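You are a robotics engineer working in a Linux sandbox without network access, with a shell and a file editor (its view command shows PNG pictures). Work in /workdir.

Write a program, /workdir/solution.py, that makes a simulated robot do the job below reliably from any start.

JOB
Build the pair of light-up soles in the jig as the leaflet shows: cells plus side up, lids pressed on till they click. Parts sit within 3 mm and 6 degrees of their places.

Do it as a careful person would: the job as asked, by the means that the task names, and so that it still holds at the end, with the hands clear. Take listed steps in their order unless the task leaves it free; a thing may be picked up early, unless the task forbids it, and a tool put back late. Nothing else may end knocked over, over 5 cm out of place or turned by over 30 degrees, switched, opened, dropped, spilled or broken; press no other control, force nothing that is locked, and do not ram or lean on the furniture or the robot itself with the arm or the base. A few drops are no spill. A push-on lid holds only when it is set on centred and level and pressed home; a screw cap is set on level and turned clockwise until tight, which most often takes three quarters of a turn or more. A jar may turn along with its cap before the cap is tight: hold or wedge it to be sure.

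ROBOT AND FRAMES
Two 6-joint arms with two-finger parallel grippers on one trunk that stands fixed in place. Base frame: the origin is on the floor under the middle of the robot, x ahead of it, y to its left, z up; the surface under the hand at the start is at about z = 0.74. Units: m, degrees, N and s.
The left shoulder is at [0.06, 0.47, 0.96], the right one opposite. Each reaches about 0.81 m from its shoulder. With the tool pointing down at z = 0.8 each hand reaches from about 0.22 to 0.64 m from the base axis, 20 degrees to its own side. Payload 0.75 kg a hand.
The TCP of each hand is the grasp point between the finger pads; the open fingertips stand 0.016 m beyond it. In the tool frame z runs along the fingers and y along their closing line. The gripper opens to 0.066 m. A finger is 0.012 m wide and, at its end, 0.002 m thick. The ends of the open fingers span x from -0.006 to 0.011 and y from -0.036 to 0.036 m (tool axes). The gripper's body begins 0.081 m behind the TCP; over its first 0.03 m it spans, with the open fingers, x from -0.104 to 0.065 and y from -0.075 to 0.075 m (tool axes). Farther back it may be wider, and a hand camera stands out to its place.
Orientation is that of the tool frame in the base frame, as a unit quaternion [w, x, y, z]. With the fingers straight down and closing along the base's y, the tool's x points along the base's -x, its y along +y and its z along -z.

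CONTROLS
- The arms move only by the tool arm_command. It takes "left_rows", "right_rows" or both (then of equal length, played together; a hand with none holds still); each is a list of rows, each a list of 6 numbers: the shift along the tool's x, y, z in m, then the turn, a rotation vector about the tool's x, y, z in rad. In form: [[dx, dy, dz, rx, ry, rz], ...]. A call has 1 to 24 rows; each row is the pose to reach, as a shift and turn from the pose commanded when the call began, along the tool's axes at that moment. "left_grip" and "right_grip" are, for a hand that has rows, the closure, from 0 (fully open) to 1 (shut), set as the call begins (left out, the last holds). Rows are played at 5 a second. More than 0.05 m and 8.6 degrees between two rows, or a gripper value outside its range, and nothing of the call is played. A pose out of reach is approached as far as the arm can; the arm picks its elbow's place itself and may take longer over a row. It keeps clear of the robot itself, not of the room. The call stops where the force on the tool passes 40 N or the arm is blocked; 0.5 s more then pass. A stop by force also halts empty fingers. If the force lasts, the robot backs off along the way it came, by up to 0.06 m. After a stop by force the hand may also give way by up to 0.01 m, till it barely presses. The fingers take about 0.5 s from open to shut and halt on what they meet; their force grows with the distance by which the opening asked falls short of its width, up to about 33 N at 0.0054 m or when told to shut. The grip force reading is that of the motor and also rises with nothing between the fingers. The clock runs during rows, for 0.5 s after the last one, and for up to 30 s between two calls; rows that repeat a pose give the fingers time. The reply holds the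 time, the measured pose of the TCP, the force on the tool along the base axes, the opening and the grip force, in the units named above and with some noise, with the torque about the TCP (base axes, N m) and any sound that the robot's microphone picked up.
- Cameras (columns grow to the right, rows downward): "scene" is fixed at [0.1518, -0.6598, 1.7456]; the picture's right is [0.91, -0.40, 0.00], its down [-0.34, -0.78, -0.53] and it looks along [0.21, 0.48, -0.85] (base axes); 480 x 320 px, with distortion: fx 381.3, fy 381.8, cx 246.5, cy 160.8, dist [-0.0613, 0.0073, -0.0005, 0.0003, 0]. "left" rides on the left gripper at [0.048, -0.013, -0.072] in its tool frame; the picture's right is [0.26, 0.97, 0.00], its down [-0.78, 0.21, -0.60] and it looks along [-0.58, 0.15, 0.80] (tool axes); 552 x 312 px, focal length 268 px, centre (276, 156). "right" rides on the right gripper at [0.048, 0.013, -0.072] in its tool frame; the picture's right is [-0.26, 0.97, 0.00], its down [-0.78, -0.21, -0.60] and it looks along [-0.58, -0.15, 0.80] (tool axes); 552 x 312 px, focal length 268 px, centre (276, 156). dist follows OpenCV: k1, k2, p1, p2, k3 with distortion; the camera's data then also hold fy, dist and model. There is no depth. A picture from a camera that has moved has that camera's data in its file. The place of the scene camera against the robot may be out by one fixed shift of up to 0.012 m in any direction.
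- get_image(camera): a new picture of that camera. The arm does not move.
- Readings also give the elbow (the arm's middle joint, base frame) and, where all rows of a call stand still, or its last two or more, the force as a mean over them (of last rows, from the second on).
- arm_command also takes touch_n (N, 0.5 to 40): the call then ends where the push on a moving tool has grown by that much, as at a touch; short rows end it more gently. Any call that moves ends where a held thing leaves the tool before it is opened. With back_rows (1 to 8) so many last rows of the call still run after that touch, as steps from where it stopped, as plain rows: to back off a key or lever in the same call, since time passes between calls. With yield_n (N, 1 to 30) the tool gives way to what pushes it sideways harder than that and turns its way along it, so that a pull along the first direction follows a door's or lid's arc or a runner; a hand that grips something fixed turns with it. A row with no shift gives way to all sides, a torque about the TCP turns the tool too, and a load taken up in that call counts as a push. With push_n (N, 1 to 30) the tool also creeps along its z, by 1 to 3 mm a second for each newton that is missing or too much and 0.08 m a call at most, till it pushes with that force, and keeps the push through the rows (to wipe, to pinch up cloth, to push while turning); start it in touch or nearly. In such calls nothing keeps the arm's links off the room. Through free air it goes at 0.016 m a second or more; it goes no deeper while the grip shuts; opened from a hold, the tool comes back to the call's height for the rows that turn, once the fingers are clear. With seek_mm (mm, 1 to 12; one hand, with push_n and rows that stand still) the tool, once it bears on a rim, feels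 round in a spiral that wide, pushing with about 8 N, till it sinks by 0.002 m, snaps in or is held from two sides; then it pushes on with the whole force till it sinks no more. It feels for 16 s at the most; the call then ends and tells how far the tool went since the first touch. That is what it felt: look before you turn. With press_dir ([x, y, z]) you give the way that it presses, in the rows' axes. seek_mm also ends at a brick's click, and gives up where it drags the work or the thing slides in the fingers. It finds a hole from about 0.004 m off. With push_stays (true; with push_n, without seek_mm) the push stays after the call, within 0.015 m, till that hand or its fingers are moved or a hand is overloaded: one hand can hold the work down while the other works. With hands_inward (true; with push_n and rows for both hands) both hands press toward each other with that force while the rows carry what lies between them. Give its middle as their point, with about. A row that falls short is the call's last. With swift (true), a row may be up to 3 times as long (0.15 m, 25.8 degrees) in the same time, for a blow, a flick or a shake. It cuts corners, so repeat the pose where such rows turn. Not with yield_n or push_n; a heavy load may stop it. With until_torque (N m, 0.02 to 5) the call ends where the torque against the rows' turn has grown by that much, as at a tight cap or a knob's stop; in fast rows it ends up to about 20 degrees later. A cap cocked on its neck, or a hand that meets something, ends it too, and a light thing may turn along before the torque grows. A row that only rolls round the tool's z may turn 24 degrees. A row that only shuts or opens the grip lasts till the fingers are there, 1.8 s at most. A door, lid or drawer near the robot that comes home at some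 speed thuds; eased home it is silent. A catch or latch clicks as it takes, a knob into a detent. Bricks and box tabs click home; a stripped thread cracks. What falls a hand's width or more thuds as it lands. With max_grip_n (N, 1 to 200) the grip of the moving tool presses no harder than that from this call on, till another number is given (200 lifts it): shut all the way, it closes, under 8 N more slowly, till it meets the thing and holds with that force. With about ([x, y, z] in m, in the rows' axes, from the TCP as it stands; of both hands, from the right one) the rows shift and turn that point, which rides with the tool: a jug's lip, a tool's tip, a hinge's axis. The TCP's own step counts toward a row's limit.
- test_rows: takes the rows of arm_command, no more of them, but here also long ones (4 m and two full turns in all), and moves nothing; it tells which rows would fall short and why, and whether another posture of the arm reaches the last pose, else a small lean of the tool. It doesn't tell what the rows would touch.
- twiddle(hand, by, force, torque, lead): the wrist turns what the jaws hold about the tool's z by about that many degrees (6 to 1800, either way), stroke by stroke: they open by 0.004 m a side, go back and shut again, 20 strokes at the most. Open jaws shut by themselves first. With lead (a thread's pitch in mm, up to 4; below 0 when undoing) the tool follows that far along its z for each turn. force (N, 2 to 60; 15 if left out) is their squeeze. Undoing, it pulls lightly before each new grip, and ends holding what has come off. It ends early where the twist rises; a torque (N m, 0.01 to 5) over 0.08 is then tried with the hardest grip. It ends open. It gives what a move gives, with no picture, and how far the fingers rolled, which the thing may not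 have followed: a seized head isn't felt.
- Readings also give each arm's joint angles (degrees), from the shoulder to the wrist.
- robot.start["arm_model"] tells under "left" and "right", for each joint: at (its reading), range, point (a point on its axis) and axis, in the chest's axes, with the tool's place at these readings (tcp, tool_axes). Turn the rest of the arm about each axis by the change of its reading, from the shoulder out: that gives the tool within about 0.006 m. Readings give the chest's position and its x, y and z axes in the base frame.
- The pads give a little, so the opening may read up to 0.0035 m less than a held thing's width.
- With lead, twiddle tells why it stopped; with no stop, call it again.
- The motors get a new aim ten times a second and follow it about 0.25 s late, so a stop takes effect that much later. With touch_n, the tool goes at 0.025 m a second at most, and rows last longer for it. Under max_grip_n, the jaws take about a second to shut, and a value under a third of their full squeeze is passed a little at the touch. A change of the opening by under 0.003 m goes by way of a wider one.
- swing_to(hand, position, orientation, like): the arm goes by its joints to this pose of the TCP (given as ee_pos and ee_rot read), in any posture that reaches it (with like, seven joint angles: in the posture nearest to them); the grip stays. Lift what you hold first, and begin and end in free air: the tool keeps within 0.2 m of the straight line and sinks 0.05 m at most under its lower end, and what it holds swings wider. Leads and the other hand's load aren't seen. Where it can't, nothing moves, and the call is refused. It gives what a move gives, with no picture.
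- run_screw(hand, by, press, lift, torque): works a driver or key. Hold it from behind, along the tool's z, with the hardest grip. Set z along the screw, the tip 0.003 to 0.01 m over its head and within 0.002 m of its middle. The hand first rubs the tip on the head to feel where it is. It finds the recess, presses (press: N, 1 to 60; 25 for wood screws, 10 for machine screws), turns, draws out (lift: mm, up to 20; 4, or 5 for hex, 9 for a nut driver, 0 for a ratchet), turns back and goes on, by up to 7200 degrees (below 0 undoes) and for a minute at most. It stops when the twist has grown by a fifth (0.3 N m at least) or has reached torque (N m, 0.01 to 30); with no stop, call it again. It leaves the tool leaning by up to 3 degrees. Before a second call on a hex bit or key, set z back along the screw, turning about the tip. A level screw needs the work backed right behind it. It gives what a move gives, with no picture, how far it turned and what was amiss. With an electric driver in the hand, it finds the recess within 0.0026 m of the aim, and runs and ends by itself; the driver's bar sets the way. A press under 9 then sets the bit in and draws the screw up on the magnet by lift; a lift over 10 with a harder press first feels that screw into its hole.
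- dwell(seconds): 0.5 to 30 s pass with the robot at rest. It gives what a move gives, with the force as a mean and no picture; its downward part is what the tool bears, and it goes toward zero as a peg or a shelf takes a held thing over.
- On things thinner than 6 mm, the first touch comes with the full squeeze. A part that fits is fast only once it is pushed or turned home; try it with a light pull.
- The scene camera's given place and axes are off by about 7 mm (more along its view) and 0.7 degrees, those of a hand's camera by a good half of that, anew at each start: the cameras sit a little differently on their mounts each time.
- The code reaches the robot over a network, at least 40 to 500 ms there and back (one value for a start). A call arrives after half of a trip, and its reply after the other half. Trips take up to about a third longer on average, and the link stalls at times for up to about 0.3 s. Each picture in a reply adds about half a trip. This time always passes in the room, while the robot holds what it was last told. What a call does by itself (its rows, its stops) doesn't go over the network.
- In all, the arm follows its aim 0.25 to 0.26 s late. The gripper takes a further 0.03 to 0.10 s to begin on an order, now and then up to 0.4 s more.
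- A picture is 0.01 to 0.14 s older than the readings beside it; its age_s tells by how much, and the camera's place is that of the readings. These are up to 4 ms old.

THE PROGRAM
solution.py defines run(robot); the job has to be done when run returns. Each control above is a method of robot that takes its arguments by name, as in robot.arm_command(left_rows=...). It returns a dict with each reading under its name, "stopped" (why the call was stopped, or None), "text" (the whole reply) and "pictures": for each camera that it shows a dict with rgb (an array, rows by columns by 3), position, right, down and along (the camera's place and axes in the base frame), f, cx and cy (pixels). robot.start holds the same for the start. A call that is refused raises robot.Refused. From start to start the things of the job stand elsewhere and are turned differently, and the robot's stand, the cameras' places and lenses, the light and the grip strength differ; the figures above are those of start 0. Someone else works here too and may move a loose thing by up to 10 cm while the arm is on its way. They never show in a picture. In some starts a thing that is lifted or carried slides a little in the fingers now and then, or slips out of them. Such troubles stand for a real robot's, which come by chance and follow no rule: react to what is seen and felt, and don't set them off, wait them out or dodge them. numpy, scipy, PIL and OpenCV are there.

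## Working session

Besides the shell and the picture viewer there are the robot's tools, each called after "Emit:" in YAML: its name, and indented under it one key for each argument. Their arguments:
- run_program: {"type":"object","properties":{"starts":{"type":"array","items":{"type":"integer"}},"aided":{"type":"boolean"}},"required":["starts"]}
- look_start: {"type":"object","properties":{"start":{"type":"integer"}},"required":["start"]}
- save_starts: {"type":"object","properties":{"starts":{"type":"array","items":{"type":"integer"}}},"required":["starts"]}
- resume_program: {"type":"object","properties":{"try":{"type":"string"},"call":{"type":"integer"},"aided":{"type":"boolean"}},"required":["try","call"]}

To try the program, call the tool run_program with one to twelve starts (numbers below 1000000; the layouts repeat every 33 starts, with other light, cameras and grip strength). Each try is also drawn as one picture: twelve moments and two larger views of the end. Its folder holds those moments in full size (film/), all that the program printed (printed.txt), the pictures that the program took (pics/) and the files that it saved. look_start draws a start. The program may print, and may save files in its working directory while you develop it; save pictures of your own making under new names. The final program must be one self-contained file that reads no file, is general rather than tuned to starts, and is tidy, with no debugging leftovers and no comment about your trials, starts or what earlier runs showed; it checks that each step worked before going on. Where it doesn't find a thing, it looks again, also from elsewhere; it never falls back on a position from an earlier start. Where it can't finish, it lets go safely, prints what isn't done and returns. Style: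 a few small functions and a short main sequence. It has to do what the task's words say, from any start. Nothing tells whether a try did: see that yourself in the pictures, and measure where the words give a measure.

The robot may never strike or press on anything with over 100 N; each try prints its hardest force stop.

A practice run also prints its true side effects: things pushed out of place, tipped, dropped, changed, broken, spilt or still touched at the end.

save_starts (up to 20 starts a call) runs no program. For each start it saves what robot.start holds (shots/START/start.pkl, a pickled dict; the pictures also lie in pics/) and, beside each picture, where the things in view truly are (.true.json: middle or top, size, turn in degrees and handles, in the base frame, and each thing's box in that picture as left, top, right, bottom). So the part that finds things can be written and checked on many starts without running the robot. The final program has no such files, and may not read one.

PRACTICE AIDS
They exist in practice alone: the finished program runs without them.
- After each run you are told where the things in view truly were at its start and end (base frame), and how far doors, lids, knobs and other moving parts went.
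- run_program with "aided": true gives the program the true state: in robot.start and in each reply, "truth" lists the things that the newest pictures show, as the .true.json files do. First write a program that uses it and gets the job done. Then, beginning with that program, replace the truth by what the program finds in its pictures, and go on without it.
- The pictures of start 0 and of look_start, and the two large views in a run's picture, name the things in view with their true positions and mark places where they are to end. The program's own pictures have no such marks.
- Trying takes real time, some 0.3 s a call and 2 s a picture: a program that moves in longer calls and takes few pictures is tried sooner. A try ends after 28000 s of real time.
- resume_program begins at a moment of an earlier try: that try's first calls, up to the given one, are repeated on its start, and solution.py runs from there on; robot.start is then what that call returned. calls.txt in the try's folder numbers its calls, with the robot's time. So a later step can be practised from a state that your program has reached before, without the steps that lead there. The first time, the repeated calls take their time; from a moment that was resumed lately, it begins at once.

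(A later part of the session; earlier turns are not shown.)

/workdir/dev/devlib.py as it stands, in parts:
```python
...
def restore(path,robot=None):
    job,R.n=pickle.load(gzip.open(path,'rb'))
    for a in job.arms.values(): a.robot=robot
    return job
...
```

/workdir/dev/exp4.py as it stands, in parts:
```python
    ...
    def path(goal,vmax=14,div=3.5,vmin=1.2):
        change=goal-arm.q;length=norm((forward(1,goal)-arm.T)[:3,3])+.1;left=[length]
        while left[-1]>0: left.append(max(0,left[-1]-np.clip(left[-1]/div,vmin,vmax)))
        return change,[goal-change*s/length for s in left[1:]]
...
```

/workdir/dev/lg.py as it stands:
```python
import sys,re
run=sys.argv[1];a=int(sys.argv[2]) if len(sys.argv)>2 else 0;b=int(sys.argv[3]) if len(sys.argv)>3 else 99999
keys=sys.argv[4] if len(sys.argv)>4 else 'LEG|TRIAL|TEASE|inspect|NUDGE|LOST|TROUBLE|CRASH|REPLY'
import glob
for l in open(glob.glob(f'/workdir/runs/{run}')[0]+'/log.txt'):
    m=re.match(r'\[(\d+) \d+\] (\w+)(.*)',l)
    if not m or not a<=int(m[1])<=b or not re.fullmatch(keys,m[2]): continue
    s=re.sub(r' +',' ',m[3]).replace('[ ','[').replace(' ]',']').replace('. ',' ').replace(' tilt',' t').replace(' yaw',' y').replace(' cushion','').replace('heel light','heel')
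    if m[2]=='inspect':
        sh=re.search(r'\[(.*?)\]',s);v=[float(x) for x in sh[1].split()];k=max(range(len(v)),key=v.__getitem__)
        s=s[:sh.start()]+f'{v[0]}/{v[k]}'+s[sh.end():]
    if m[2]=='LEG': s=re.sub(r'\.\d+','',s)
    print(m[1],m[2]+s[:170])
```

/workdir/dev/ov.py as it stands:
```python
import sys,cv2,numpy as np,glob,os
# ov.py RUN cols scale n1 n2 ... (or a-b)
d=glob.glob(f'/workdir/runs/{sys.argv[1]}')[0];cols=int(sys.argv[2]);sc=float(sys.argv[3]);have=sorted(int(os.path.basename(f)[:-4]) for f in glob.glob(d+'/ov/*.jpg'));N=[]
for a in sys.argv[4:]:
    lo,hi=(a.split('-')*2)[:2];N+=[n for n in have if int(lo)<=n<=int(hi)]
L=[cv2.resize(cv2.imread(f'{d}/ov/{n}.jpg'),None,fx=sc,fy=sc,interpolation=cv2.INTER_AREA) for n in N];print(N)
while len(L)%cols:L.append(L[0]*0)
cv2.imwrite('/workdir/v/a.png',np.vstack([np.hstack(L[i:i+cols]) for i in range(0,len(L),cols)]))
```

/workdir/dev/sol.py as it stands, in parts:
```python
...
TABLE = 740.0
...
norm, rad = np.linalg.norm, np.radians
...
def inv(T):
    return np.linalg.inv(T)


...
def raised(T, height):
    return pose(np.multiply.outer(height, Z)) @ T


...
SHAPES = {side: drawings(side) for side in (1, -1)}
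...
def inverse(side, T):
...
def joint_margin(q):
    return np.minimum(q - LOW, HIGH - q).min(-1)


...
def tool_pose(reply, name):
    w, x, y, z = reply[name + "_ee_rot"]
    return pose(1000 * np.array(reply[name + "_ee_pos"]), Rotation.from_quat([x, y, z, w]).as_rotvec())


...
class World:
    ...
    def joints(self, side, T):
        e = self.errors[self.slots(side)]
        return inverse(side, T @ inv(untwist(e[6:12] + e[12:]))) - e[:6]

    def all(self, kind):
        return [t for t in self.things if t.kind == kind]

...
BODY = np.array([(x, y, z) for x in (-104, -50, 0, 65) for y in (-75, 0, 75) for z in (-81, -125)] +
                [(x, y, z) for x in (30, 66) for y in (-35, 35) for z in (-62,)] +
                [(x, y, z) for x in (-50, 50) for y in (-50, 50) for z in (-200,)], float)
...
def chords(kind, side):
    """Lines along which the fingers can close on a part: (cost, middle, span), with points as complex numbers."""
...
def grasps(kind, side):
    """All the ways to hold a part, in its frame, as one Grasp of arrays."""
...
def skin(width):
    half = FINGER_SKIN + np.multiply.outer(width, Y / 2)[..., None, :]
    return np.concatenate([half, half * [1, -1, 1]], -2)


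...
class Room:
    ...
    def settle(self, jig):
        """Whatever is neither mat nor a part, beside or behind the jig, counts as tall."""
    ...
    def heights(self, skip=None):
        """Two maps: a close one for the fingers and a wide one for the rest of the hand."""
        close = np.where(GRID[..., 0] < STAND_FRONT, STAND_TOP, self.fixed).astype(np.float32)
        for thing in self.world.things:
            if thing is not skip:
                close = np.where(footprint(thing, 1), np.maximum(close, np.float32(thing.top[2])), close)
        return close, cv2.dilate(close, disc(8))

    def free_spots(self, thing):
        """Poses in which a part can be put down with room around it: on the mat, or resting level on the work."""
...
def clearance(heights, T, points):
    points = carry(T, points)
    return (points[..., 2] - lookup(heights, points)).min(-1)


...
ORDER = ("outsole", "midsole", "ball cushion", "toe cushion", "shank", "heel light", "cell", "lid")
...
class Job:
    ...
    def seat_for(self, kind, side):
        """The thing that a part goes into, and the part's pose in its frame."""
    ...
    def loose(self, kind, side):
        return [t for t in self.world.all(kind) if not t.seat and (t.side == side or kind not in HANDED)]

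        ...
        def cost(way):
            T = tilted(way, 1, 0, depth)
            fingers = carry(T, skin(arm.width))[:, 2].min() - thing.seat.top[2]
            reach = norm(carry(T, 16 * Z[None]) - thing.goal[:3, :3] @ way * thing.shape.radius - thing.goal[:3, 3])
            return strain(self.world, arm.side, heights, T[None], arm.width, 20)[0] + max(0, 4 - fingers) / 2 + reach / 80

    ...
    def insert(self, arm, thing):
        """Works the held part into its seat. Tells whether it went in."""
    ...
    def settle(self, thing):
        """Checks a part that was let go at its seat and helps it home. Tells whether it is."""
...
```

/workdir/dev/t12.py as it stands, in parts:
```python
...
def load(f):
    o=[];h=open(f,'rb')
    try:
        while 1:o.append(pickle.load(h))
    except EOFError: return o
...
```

```bash
cd /workdir; cat > dev/why.py <<'E'
import sys;sys.path.insert(0,'/workdir/dev')
from devlib import *
def why(job,thing,T=None,sink=1.5):
    room,w=job.room,job.world;room.settle(job.jig);H=room.heights(thing);o=grasps(thing.kind,thing.side)
    T=(thing.T if T is None else T)@o.T
    for side in(1,-1):
        m0=np.degrees(joint_margin(w.joints(side,T)));m1=np.degrees(joint_margin(w.joints(side,raised(T,45))))
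        low=-clearance(H[0],T,skin(o.opening));body=clearance(H[1],T,BODY)
        v=np.minimum(np.minimum(m0,m1),0)*3-(low-sink).clip(0)-(6-body).clip(0)
        for k in np.argsort(-v+o.cost*.01)[:3]: print(side,'w%.1f lean%.0f cost%.1f  m0 %.1f m1 %.1f low %.1f body %.1f'%(o.width[k],np.degrees(np.arcsin(o.T[k,2,0])),o.cost[k],m0[k],m1[k],low[k],body[k]),np.degrees(w.joints(side,T[k])))
    return H
def hmap(job,H):
    im=cv2.applyColorMap(np.uint8(np.sqrt((H[0]-TABLE).clip(0,280)/280)*255),cv2.COLORMAP_JET)[::-1,::-1]
    return im[40:340,60:620]
if __name__=='__main__':
    ims=[]
    for run,pk,kind,xy in(('018_start8','cell-1','lid',(665,75)),('018_start22','ballcushion1','ball cushion',(671,140)),('018_start3','midsole1','midsole',(526,-197))):
        job=restore(f'runs/{run}/{pk}.pkl.gz');t=min(job.world.all(kind),key=lambda t:norm(t.T[:2,3]-xy));print(run,t.T[:3,3],t.askew)
        ims.append(hmap(job,why(job,t)))
    ims.append(np.zeros_like(ims[0]))
    cv2.imwrite('v/a.png',np.vstack([np.hstack(ims[:2]),np.hstack(ims[2:])]))
E
python3 dev/why.py
```

```text
018_start8 [665.3  77.2 740. ] False
1 w25.2 lean-42 cost4.8  m0 -1.7 m1 3.4 low -6.1 body 6.8 [-29.7  68.7  41.3 -19.5  29.4  26.1]
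1 w25.3 lean-42 cost4.8  m0 -1.4 m1 3.7 low -6.1 body -7.9 [-33.9  68.4  41.8   9.9  28.2 -15.6]
1 w25.2 lean-36 cost3.7  m0 -8.7 m1 -3.7 low -6.2 body 17.9 [-30.1  75.7  24.2 -12.5  44.7  18.9]
-1 w25.2 lean6 cost0.1  m0 -11.3 m1 -8.7 low -5.1 body 7.5 [  42.6   78.3   12.3   -2.6   85.2 -147.8]
-1 w25.3 lean12 cost0.1  m0 -11.6 m1 -8.7 low -5.1 body 19.2 [  44.1   78.6   12.3   -8.7   82.6 -128.4]
-1 w25.3 lean12 cost0.1  m0 -11.6 m1 -8.7 low -5.1 body 7.1 [ 39.3  78.6  12.3   9.   81.1 135.4]
018_start22 [678.4 130.7 740. ] False
1 w60.1 lean-42 cost5.0  m0 -0.6 m1 4.5 low -4.7 body 11.1 [-24.2  67.6  44.1 -29.7  38.1  53. ]
1 w53.0 lean-36 cost4.1  m0 0.6 m1 5.4 low -4.7 body 3.8 [-30.5  66.4  43.9   9.5  37.6  -6. ]
1 w52.0 lean-42 cost4.8  m0 0.7 m1 5.8 low -4.7 body -6.1 [-34.   66.3  46.8  34.8  34.7 -42.1]
-1 w52.0 lean12 cost0.1  m0 -12.2 m1 -9.7 low -3.6 body 19.8 [  47.9   79.2   11.3  -10.9   82.8 -123.5]
-1 w53.0 lean12 cost0.5  m0 -12.2 m1 -9.7 low -3.6 body 5.6 [  48.5   79.2   11.3  -12.3   85.6 -108.5]
-1 w53.0 lean18 cost0.8  m0 -12.6 m1 -9.7 low -3.6 body 24.5 [  49.9   79.6   11.3  -18.2   83.9 -106.5]
018_start3 [ 518.7 -202.7  740. ] False
1 w6.6 lean-0 cost3.9  m0 -11.0 m1 -9.3 low -14.1 body 92.1 [ -60.1   78.    11.7    2.5   90.4 -109.2]
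1 w6.6 lean-0 cost3.5  m0 -11.0 m1 -9.3 low -14.1 body 92.1 [-58.6  78.   11.7   2.4  90.4 -80.5]
1 w6.6 lean-0 cost3.5  m0 -11.0 m1 -9.3 low -14.1 body 92.1 [-59.3  78.   11.7   2.7  90.8  98.7]
-1 w55.6 lean6 cost0.2  m0 6.9 m1 10.7 low -11.2 body 92.2 [27.9 60.1 47.7  3.7 75.1 26.1]
-1 w55.6 lean6 cost0.2  m0 18.0 m1 20.5 low -11.2 body 92.2 [  30.3   49.    70.    -2.    52.7 -149.1]
-1 w55.6 lean-0 cost0.2  m0 12.1 m1 16.1 low -12.3 body 90.2 [28.9 54.9 57.7  0.9 64.9 27.9]
```

View /workdir/v/a.png

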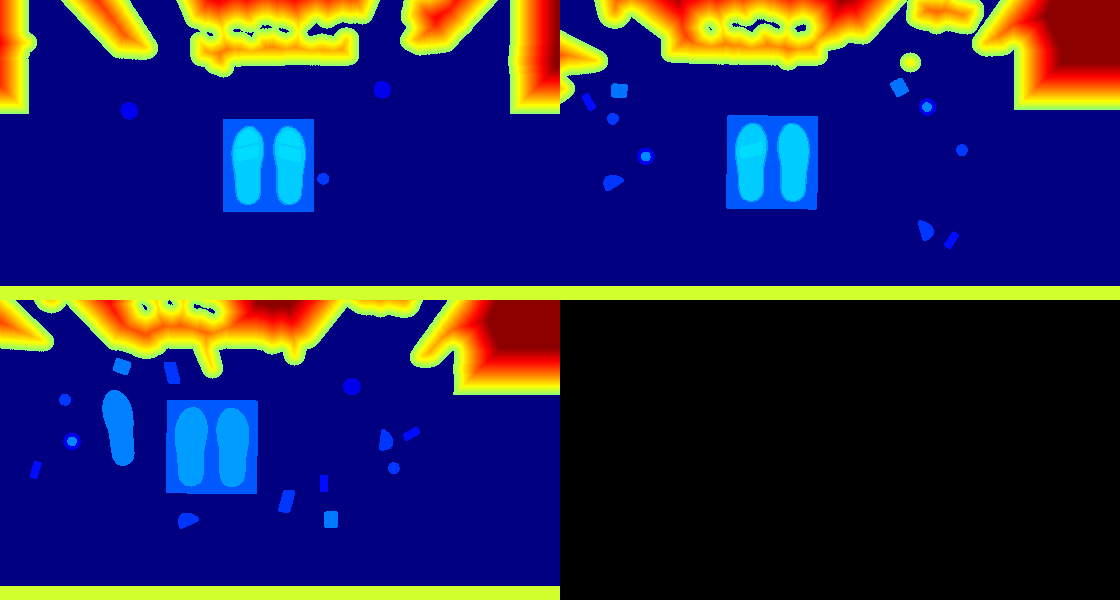

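View /workdir/runs/018_start8/film.png

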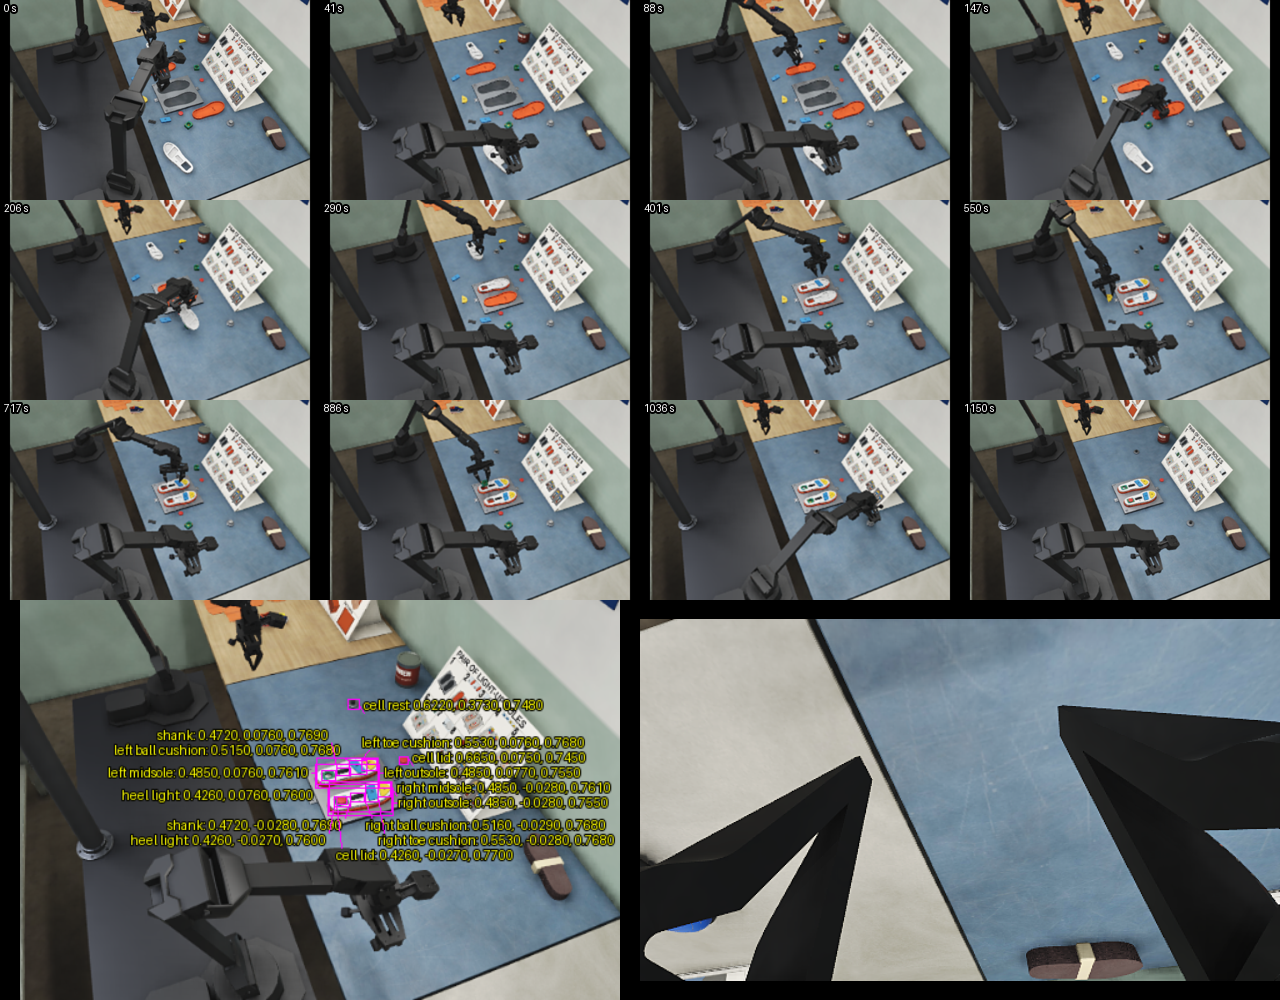

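```bash
cd /workdir; python3 - <<'E'
import pickle
s=pickle.load(open('shots/0/start.pkl','rb'))
m=s['arm_model']['left']
print(m.keys() if hasattr(m,'keys') else len(m))
for j in m['joints']: print(j['at'],j['range'])
E
grep -h "REPLY" runs/018_start22/log.txt | cut -c1-400; sed -n '/^\[30[0-9] /p' runs/018_start22/log.txt | cut -c1-170
```

```text
dict_keys(['at', 'range', 'point', 'axis', 'slides', 'tcp', 'tool_axes'])
[304 572] REPLY None ['left hand out of reach, approached as far as the arm can: row 5 (row 5: joint 2 at its end (1 is at the shoulder); short by 0.011 m and 0.0 degrees)']
[755 1401] REPLY None ['heard: snap']
[792 1476] REPLY None ['heard: snap']
[300 564] glide [559.3 111.8 789.1] err [-0.7  1.1  0.   0.3  0.5  0.2]
[300 564] hook [-0.9 -0.3  0. ] [ 1.2  0.1  5.7  2.9 -9.1  0.2] [-0.7  1.1  0.   0.3  0.5  0.2]
[302 568] follow 1 [83.4 70.9 65.5] [-0.  -0.  -0.  -0.1 -0.1  0.2]
[302 568] TRIAL toe cushion OK proud 4.8 depth 5.9 lift 3.5 [ 0.7 -0.3  4.8  0.2 -0.2  0.3] <552 123 z29-39 yaw-88 tilt1>
[302 568] pic 302  jig:0.01/40/0 midsole:0.95/82/10 midsole:0.00/19/0
[304 572] REPLY None ['left hand out of reach, approached as far as the arm can: row 5 (row 5: joint 2 at its end (1 is at the shoulder); short by 0.011 m and 0.0 degrees
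[305 574] travel left [531.9 124.  842.3] err [-3.9  1.3 20.4 -1.1 -1.   0.5]
[306 574] pic 306  jig:0.21/67/1 midsole:0.08/162/0 midsole:0.14/81/0
[308 581] travel left [562.1 158.9 835.3] err [-4.2  2.   6.9 -0.1  0.3  0.7]
[309 581] pic 309  jig:0.94/75/6 midsole:0.95/421/75 midsole:0.98/39/0Traceback (most recent call last):
  File "<stdin>", line 5, in <module>
KeyError: 'joints'
```

```bash
cd /workdir; python3 - <<'E'
import pickle,numpy as np
s=pickle.load(open('shots/0/start.pkl','rb'))
m=s['arm_model']['left']
print(np.round(m['at'],1),np.round(m['range'],1).tolist())
import sys;sys.path.insert(0,'dev')
from devlib import *
print(np.degrees(inverse(1,tool_pose(s,'left'))),s['left_joint angles'])
E
sed -n '/^\[3\(0[5-9]\|1[01]\) /p' runs/018_start22/log.txt | cut -c1-170;  python3 dev/ov.py 018_start22 3 0.4 306 309 311
```

```text
[55.2 31.7  0.  53.5 -0.  95.9 54.9] [[-175.0, 175.0], [-104.0, 70.0], [0.0, 0.0], [2.0, 178.0], [-175.0, 175.0], [-105.0, 126.0], [-175.0, 175.0]]
[-55.2  31.7  53.5   0.1  95.8 -54.8] [55.2, 31.7, 0.0, 53.5, 0.0, 95.9, 54.9]
[305 574] travel left [531.9 124.  842.3] err [-3.9  1.3 20.4 -1.1 -1.   0.5]
[306 574] pic 306  jig:0.21/67/1 midsole:0.08/162/0 midsole:0.14/81/0
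[308 581] travel left [562.1 158.9 835.3] err [-4.2  2.   6.9 -0.1  0.3  0.7]
[309 581] pic 309  jig:0.94/75/6 midsole:0.95/421/75 midsole:0.98/39/0
[310 585] travel left [537.2  91.5 841.5] err [-3.3  5.5  7.2  0.3  0.1  0.7]
[311 585] inspect toe cushion [6.  3.9 3.9 3.9 4.  3.9 4.3 3.4 4.4 4.5] [-1.9 -2.6 -1.1 -0.1  1.9  0.3] proud -0.28 <553 124 z24-33 yaw-89 tilt0>
[311 585] LOST toe cushion <553 124 z24-33 yaw-89 tilt0>
[311 585] pic 311  jig:0.87/92/0 midsole:0.41/279/22 midsole:0.99/128/0
[306, 309, 311]
```

View /workdir/v/a.png

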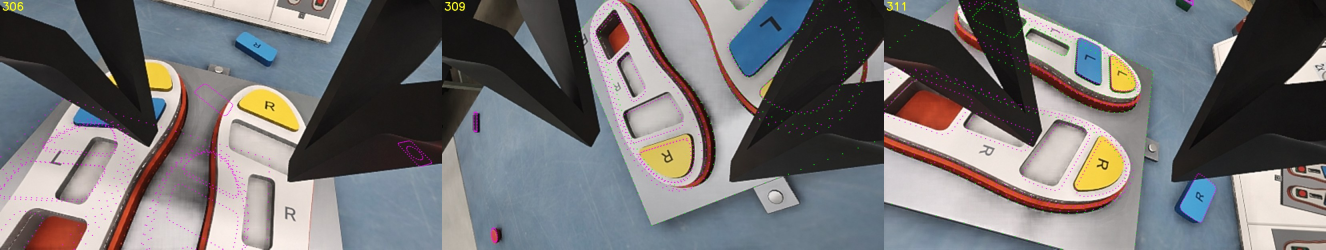

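```bash
cd /workdir; cat > dev/t7.py <<'E'
from why import *
job=restore('runs/018_start3/midsole1.pkl.gz');room,w=job.room,job.world
t=job.loose('midsole',1)[0];room.settle(job.jig);H=room.heights(t)
sp=room.free_spots(t);print(len(sp))
near=sp[(abs(sp[:,1,3])<120)&(sp[:,0,3]<450)];print(len(near),np.unique(near[:,:3,3].round(),axis=0).tolist())
im=hmap(job,H).copy();m=room.mat[::-1,::-1][40:340,60:620];im[~m]//=2
cv2.imwrite('v/a.png',cv2.resize(im,None,fx=1.5,fy=1.5))
seat,local=job.seat_for('midsole',1);why(job,t,seat.T@local,6.5)
E
python3 dev/t7.py; grep -E "^30[3-8]" runs/018_start22/calls.txt | cut -c1-200
```

```text
1521
0 []
1 w55.6 lean6 cost0.2  m0 25.6 m1 27.8 low -1.3 body 82.2 [-30.9  41.4  83.    7.   51.  141.6]
1 w55.6 lean6 cost0.2  m0 17.8 m1 21.9 low -1.3 body 82.2 [-27.6  49.2  67.5  -0.9  68.8 -31. ]
1 w55.6 lean-0 cost0.2  m0 21.5 m1 25.8 low -2.3 body 80.3 [-28.8  45.5  74.4   2.2  60.3 -33.4]
-1 w8.3 lean-0 cost4.4  m0 -10.0 m1 -9.5 low -4.2 body 82.2 [ 60.2  77.   11.5   1.1  88.4 -95.5]
-1 w8.3 lean-0 cost4.4  m0 -10.0 m1 -9.5 low -4.2 body 82.2 [59.5 77.  11.5  1.3 89.1 83.8]
-1 w10.7 lean-0 cost3.7  m0 -10.1 m1 -9.5 low -4.2 body 82.2 [  58.5   77.1   11.5    1.2   88.4 -110. ]
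303 570.3 s arm_command
304 572.2 s arm_command
305 574.3 s arm_command
306 574.5 s get_image
307 578.3 s arm_command
308 581.0 s arm_command
```

View /workdir/v/a.png

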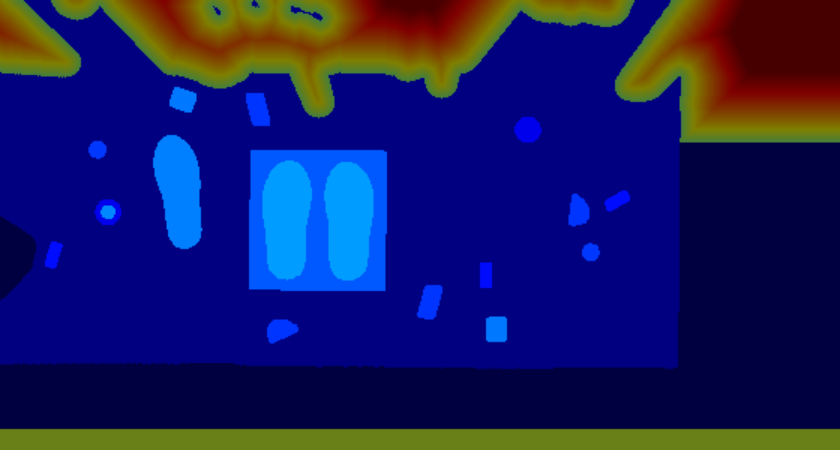

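```bash
cd /workdir; python3 dev/lg.py 018_start10 940 1120 'LEG|TRIAL|inspect|NUDGE|LOST|TROUBLE|REPLY|PLUS|width|miss|follow' | cut -c1-130; grep -h PLUS runs/018_start{8,22,3,4,11}/log.txt | cut -c1-50
```

```text
940 follow 1 [94.3 83.7 77.7] [-0.1 0 -0 -0 -0.5 0.]
940 TRIAL cell OK proud 11.9 depth 7.5 lift 6.1 [0.5 0.9 8.9 -17.4 4.5 0.1] <477 78 z29-37 y-71 t12>
950 inspect cell 9.4/9.4 [-0.1 -0.5 -0.3 0.1 -1.9 -0.] proud -0.03 <475 78 z21-24 y-72 t0>
950 PLUS [7.7 5.6 5.5]
950 LEG cell -1 -1 True 19 12 [479 -26 761]
958 miss [-1.6 -0.6 -0.7] 0.33
960 width 17.90 19.78 <581 -359 z16-19 y-112 t0>
962 follow 1 [25.5 25.1 20.2] [0 -0 -0 0.1 0 -0.]
962 LOST cell <579 -358 z67-89 y178 t89>
964 LEG cell -1 -1 True 19 12 [479 -26 761]
969 miss [-0.6 0.4 -0.7] 0.57
971 width 18.10 19.78 <586 -333 z0-4 y79 t178>
973 follow 5 [62 73.4 72.] [-0.6 -0.5 0.2 -0.5 5.9 -0.2]
978 follow 1 [72.6 70.9 60.7] [0.1 0 0.1 -0 0.3 0.]
980 follow 12 [61.3 51.9 62.1] [-0 -0.8 -0.8 -8.4 9 -0.5]
983 follow 5 [67.3 72.5 71.4] [-0.2 0.9 0.5 2.7 -7 0.3]
983 TRIAL cell no proud 8.6 depth 7.5 lift 7.4 [-1 -2 6.6 0.7 11.5 0.7] <474 -27 z27-34 y162 t172>
986 follow 1 [73.8 63.4 59.4] [-0.1 0.1 0.1 -0.1 -0.1 0.]
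988 follow 5 [62.4 71.2 68.9] [-0.3 -0.8 0.4 -1.6 4.5 -0.2]
991 follow 12 [66.8 68 74.1] [-0.4 0.6 1.5 3.9 -7.2 0.2]
991 TRIAL cell OK proud 7.6 depth 7.5 lift 5.1 [1.5 1 5.9 7.5 7 -0.2] <477 -30 z29-35 y161 t175>
1002 inspect cell 7.6/7.8 [-0.1 -0 4.3 -0.3 0.1 -0.] proud 4.39 <476 -29 z21-24 y153 t180>
1002 PLUS [-0.2 1.2 0.7]
1009 NUDGE cell [0.9 0.5 0.] 0.09 2.00
1020 inspect cell 6.7/8.6 [-0 -0 4.3 -0.1 0.1 -0.] proud 4.35 <476 -29 z21-24 y153 t180>
1020 PLUS [-0.1 1.4 0.7]
1027 NUDGE cell [-0.9 -0.4 -0.] 0.21 2.00
1038 inspect cell 7.5/8.4 [0.1 -0.1 4.3 -0.2 -0 -0.] proud 4.37 <476 -29 z21-24 y153 t180>
1038 PLUS [-0.2 1.2 0.7]
1045 NUDGE cell [-1 -0.2 -0.] 0.27 2.00
1055 inspect cell 7.5/8.3 [-0.1 -0.1 4.3 -0 -0 -0.] proud 4.34 <476 -29 z21-24 y153 t180>
1055 PLUS [-0.2 1.4 0.7]
1062 NUDGE cell [-1 -0.1 -0.] 0.30 2.00
1072 inspect cell 7.2/8.2 [-0.3 0.3 4.3 0.1 -0.1 -0.] proud 4.35 <477 -28 z21-24 y152 t180>
1072 PLUS [-0.2 1.4 0.6]
1079 NUDGE cell [-1 -0.1 -0.] 0.26 2.00
1090 inspect cell 7.3/7.3 [0.2 -0 -0.4 0.4 0.5 -0.] proud -0.28 <477 -28 z21-24 y152 t180>
1090 PLUS [-0.3 -1 1.]
1090 LEG lid 1 1 True 25 6 [478 79 765]
1097 miss [0.7 2.1 1.2] -1.06
1099 width 24.00 25.30 <616 445 z0-10 y166 t1>
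1101 follow 1 [93.3 82.3 75.9] [0.1 0.1 0 -0.1 -0.3 0.]
1103 follow 1 [90.6 82.4 76.6] [0.1 0.1 0 -0 -0.1 0.]
1105 follow 1 [82.9 70.1 61.9] [0.2 0.1 0 -0.1 -0.1 0.]
1108 follow 1 [88.6 78.7 60.6] [0.1 0.1 -0 -0.1 0 0.]
1108 TRIAL lid OK proud 0.8 depth 3.5 lift 0.1 [-0.4 -0 0.8 -0 0.2 -1.2] <476 79 z27-36 y142 t0>
1117 inspect lid 8.6/8.6 [0.6 0.9 1.3 0.8 0.7 0.] proud 1.52 <475 77 z26-36 y142 t0>
[589 1006] PLUS [4.4 7.6 7.6]
[656 1110] PLUS [7.5 5.2 5.2]
[616 1147] PLUS [8.1 5.4 6.6]
[716 1329] PLUS [5.6 7.5 6.1]
[359 631] PLUS [7.6 5.2 7.2]
[1330 2420] PLUS [5.5 7.8 7.4]
[1112 2073] PLUS [4.7 7.6 7.6]
[1140 2124] PLUS [7.1 4.7 8. ]
```

```bash
cd /workdir; python3 dev/lg.py 018_start11 0 2000 'TEASE|inspect|NUDGE|LOST|TROUBLE|CRASH|REPLY' | sed -E 's/\[[^]]* ([^ ]+ [^ ]+ [^ ]+)\] proud/ proud/; s/^([0-9]+) NUDGE.*/N/; s/inspect //' | cut -c1-70 | tr '\n' ';' | sed 's/;\([0-9]* TEASE\)/\n\1/g' | sed -E 's/<[0-9]+ -?[0-9]+ /</g; s/ y-?[0-9]+ / /g; s/proud //g; s/;[0-9]+ [a-z]+ /; /g'
```

```text
61 TEASE outsole [-3.5 2 4.9 0 0.4 -0.2]; 9.5/9.5  7.21 <z7-30 t5>;N; 9.6/9.6  5.85 <z8-28 t4>;N; 9.6/9.6  -0.06 <z8-22 t0>
123 TEASE outsole [0.3 -0.9 5.5 -0 0 0.2]; 9.6/9.6  0.01 <z8-22 t0>
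174 TEASE midsole [-3.2 1.6 9.8 -0.2 0.2 -0.1]; 4.1/9.1  15.91 <z9-47 t13>;N; 4.6/9.2  15.81 <z9-47 t13>;N; 4.3/9.1  15.80 <z9-47 t13>;N; 4.0/9.2  15.83 <z9-47 t13>;N; 4.6/9.2  15.84 <z9-47 t13>;N; 4.8/9.2  15.77 <z9-47 t13>; 9.7/9.7  -0.18 <z12-30 t0>
316 TEASE midsole [-3.6 1.6 9.5 -0.5 0.9 0.1]; 5.4/9.2  14.64 <z9-45 t12>;N; 9.6/9.6  12.53 <z10-43 t9>;N; 9.6/9.6  12.53 <z10-43 t9>;N; 9.6/9.6  12.49 <z10-43 t9>;N; 9.6/9.6  12.50 <z10-43 t9>;N; 9.6/9.6  12.50 <z10-43 t9>; 9.7/9.7  0.00 <z12-30 t0>;460 LOST ball <z0-9 t0>
478 TEASE ball [2.6 1.2 7.8 0.8 -0.2 -0.1]; 9.3/9.3  5.44 <z24-38 t6>;N; 8.0/9.0  4.83 <z24-38 t6>;N; 9.5/9.5  4.52 <z24-38 t5>;N; 9.7/9.7  -0.05 <z24-33 t0>
554 TEASE ball [-0.9 -2.4 6 -0.3 -0.1 0.2]; 7.5/9.3  5.17 <z22-40 t12>;N; 7.8/9.1  4.86 <z22-40 t11>;N; 9.7/9.7  -0.12 <z24-33 t0>
625 TEASE toe [1.2 -1.9 6.1 -0.2 0.2 0.2]; 9.2/9.2  5.99 <z22-41 t12>;N; 6.2/8.7  6.09 <z22-41 t12>;N; 6.3/8.9  6.06 <z22-41 t12>;N; 6.3/8.9  6.06 <z22-41 t12>;N; 6.4/8.9  6.04 <z22-41 t12>;N; 6.3/8.9  5.98 <z22-41 t12>; 9.0/9.0  0.24 <z24-33 t0>
770 TEASE toe [-2.9 2.2 6.6 0 -0.2 0.3]; 9.2/9.2  6.57 <z24-41 t8>;N; 9.1/9.1  5.47 <z24-40 t7>;N; 9.0/9.0  5.32 <z24-39 t7>;N; 9.1/9.1  5.32 <z24-39 t7>;N; 9.0/9.0  5.32 <z24-39 t7>;N; 9.1/9.1  5.32 <z24-39 t7>; 9.5/9.5  -0.20 <z24-33 t0>
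928 TEASE shank [2.6 -1.8 8.6 -0.6 -0.4 0.1]; 9.6/9.6  0.41 <z24-33 t0>
955 TEASE shank [0.9 1.9 7 5.2 -0.3 -0.4]; 9.7/9.7  0.51 <z24-33 t0>
983 TEASE heel [-0.1 -0.7 19.6 0.2 0.2 -0.1]; 8.3/8.3  1.59 <z12-29 t0>
1012 TEASE heel [-1.1 2 18.9 0.1 0.4 -0.2]; 4.5/6.6  12.32 <z17-40 t8>;N; 4.6/6.1  13.26 <z17-40 t8>;N; 3.8/6.6  12.36 <z17-40 t8>;N; 8.0/8.0  2.12 <z12-29 t0>
1102 TEASE cell [2 1.2 9.7 -0.3 0.3 -0.2]; 9.6/9.6  -0.22 <z21-24 t0>
1131 TEASE cell [3.2 -0.3 9 -7.7 -3.7 -0.5]; 9.6/9.6  0.10 <z21-24 t0>
1163 TEASE lid [3.5 0.7 4.9 0.5 -0.7 -0.2]; 8.5/8.5  1.36 <z26-36 t0>;1181 REPLY None ['heard: snap']
1200 TEASE lid [-3.4 3.2 5 0.5 1 -0.]; 6.8/8.1  7.14 <z21-43 t23>;N; 6.8/8.0  6.93 <z21-43 t23>;N; 6.7/8.2  6.65 <z21-43 t21>;N; 6.6/8.2  6.66 <z21-43 t21>;N; 6.6/8.1  6.72 <z21-43 t21>;N; 6.7/8.2  6.56 <z21-43 t21>; 8.6/8.6  1.66 <z26-36 t0>;1344 REPLY None ['heard: snap'];
```

```bash
cd /workdir; python3 - <<'E'
import cv2,numpy as np
ims=[]
for n in (956,960,962,964,971,1002):
    im=cv2.imread(f'runs/018_start10/ov/{n}.jpg')
    if im is None: print('no',n);continue
    c=im[90:450,330:790].copy();cv2.putText(c,str(n),(5,25),0,.9,(0,255,255),2);ims.append(c)
while len(ims)%3: ims.append(0*ims[0])
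cv2.imwrite('v/a.png',np.vstack([np.hstack(ims[i:i+3]) for i in range(0,len(ims),3)]))
E
for s in 8 22 10 3 4 11; do echo $s $(grep -E "follow (5|12) " runs/018_start$s/log.txt | wc -l) of $(grep -c follow runs/018_start$s/log.txt); done; python3 dev/lg.py 018_start10 690 722 'follow|width|miss|hook|REPLY'
```

```text
no 956
8 9 of 92
22 11 of 120
10 23 of 127
3 0 of 44
4 3 of 94
11 6 of 105
691 miss [0.7 -0.7 -2.3] 2.02
694 miss [-0.1 0.2 -0.4] 0.39
696 width 40.00 41.07 <421 -313 z0-9 y89 t0>
698 follow 1 [98.1 87 80.9] [-0.1 0.1 0 0.4 0.5 0.]
702 follow 1 [83.6 73 66.2] [0.1 -0 0.1 0.2 0.7 0.1]
704 follow 1 [77.6 58.1 53.1] [-0 0 0 0.1 0.5 0.]
705 hook [-0.9 0.5 0.] [2.3 -1.3 6.2 -5.9 -10.4 -0.2] [-0 0 1.6 0 0.1 -0.2]
707 follow 1 [55.6 49.1 45.] [0.2 0.1 0 -0.3 0.6 0.5]
710 follow 1 [24.5 22.8 23.6] [-0.2 -0 -0.1 0 -0.2 0.][ WARN:0@0.022] global loadsave.cpp:275 findDecoder imread_('runs/018_start10/ov/956.jpg'): can't open/read file: check file path/integrity
```

View /workdir/v/a.png

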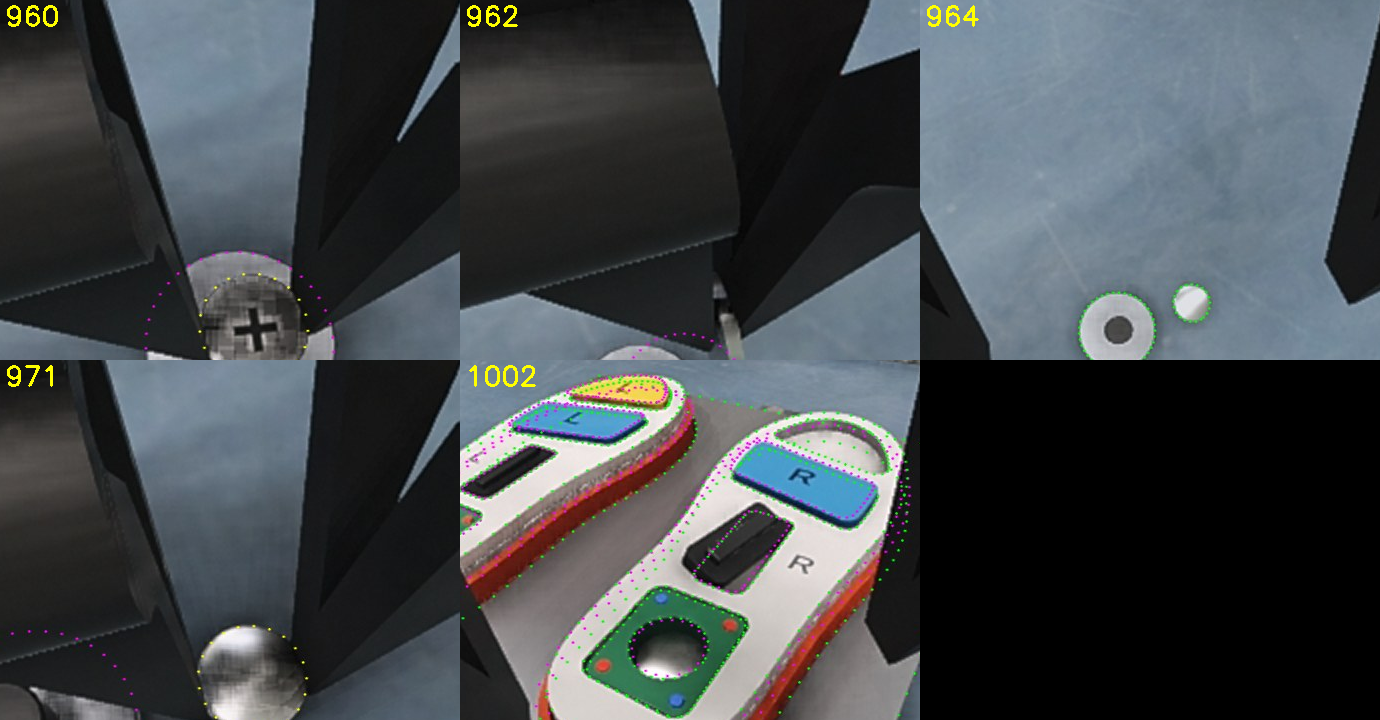

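```bash
cd /workdir; ls runs/018_start22/pics | sed -n '200,203p'; grep -h "width" runs/018_start3/log.txt | cut -c1-40 | head -3; python3 - <<'E'
import sys,pickle;sys.path.insert(0,'dev')
from devlib import *
f=open('runs/018_start22/notes.pkl','rb')
job=restore('runs/018_start22/toecushion-1.pkl.gz')
try:
  while 1:
    r=pickle.load(f)
    if r[1]=='inspect' and r[0]==311:
        for n,cam,mount,w in r[5]: print(n,np.degrees(job.world.joints(1,cam@inv(mount))))
except EOFError: pass
for k in ORDER[2:6]:
    s=SHAPES[1][k];print(k,[(round(c,1),round(abs(m)),round(abs(sp),1),round(np.degrees(np.angle(sp))%180)) for c,m,sp in chords(k,1)])
E
```

```text
317_left.png
319_left.json
319_left.png
321_left.json
[52 94] width 61.40 62.26 <411 457 z0-14
[79 140] width 2.50 2.91 <585 4 z0-14 ya
[98 172] width 61.40 62.26 <401 364 z0-1
306 [-35.1  43.8  61.   -3.2  66.8 -24.3]
309 [ -22.8   38.2   89.6  -64.9   36.2 -110.6]
311 [ -44.1   45.5   63.6   22.5   57.3 -134.8]
ball cushion [(np.float64(0.0), 1, np.float64(52.0), 172), (np.float64(0.0), 0, np.float64(26.4), 104), (np.float64(0.3), 0, np.float64(60.1), 34), (np.float64(0.5), 4, np.float64(53.0), 7), (np.float64(1.1), 1, np.float64(27.3), 88), (np.float64(1.5), 4, np.float64(27.6), 120), (np.float64(2.0), 19, np.float64(26.8), 119), (np.float64(2.0), 22, np.float64(26.9), 88), (np.float64(3.5), 23, np.float64(26.7), 88), (np.float64(3.9), 22, np.float64(25.7), 103), (np.float64(4.3), 0, np.float64(30.1), 74), (np.float64(5.5), 2, np.float64(31.4), 135)]
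toe cushion [(np.float64(0.0), 4, np.float64(29.9), 104), (np.float64(0.1), 5, np.float64(49.0), 25), (np.float64(0.8), 2, np.float64(30.6), 90), (np.float64(0.8), 5, np.float64(47.7), 41), (np.float64(1.2), 6, np.float64(30.8), 118), (np.float64(1.3), 10, np.float64(49.5), 11), (np.float64(1.8), 4, np.float64(41.9), 165), (np.float64(2.3), 7, np.float64(38.3), 149), (np.float64(3.0), 10, np.float64(34.1), 133), (np.float64(3.8), 2, np.float64(33.4), 75), (np.float64(4.2), 17, np.float64(17.2), 127)]
shank [(np.float64(0.0), 0, np.float64(39.8), 90), (np.float64(0.0), 0, np.float64(16.0), 3), (np.float64(0.3), 0, np.float64(41.1), 106), (np.float64(0.3), 0, np.float64(41.1), 74), (np.float64(0.9), 0, np.float64(16.4), 167), (np.float64(1.7), 0, np.float64(16.9), 18), (np.float64(3.9), 0, np.float64(18.1), 152), (np.float64(6.4), 0, np.float64(19.6), 35)]
heel light [(np.float64(0.0), 1, np.float64(36.9), 90), (np.float64(0.0), 1, np.float64(30.9), 0), (np.float64(0.0), 0, np.float64(44.7), 128), (np.float64(0.0), 0, np.float64(44.7), 52), (np.float64(1.3), 0, np.float64(38.4), 74), (np.float64(1.3), 0, np.float64(38.4), 106), (np.float64(1.3), 1, np.float64(32.2), 164), (np.float64(1.4), 1, np.float64(32.2), 16), (np.float64(4.7), 1, np.float64(35.8), 150), (np.float64(4.7), 1, np.float64(35.9), 30)]
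```

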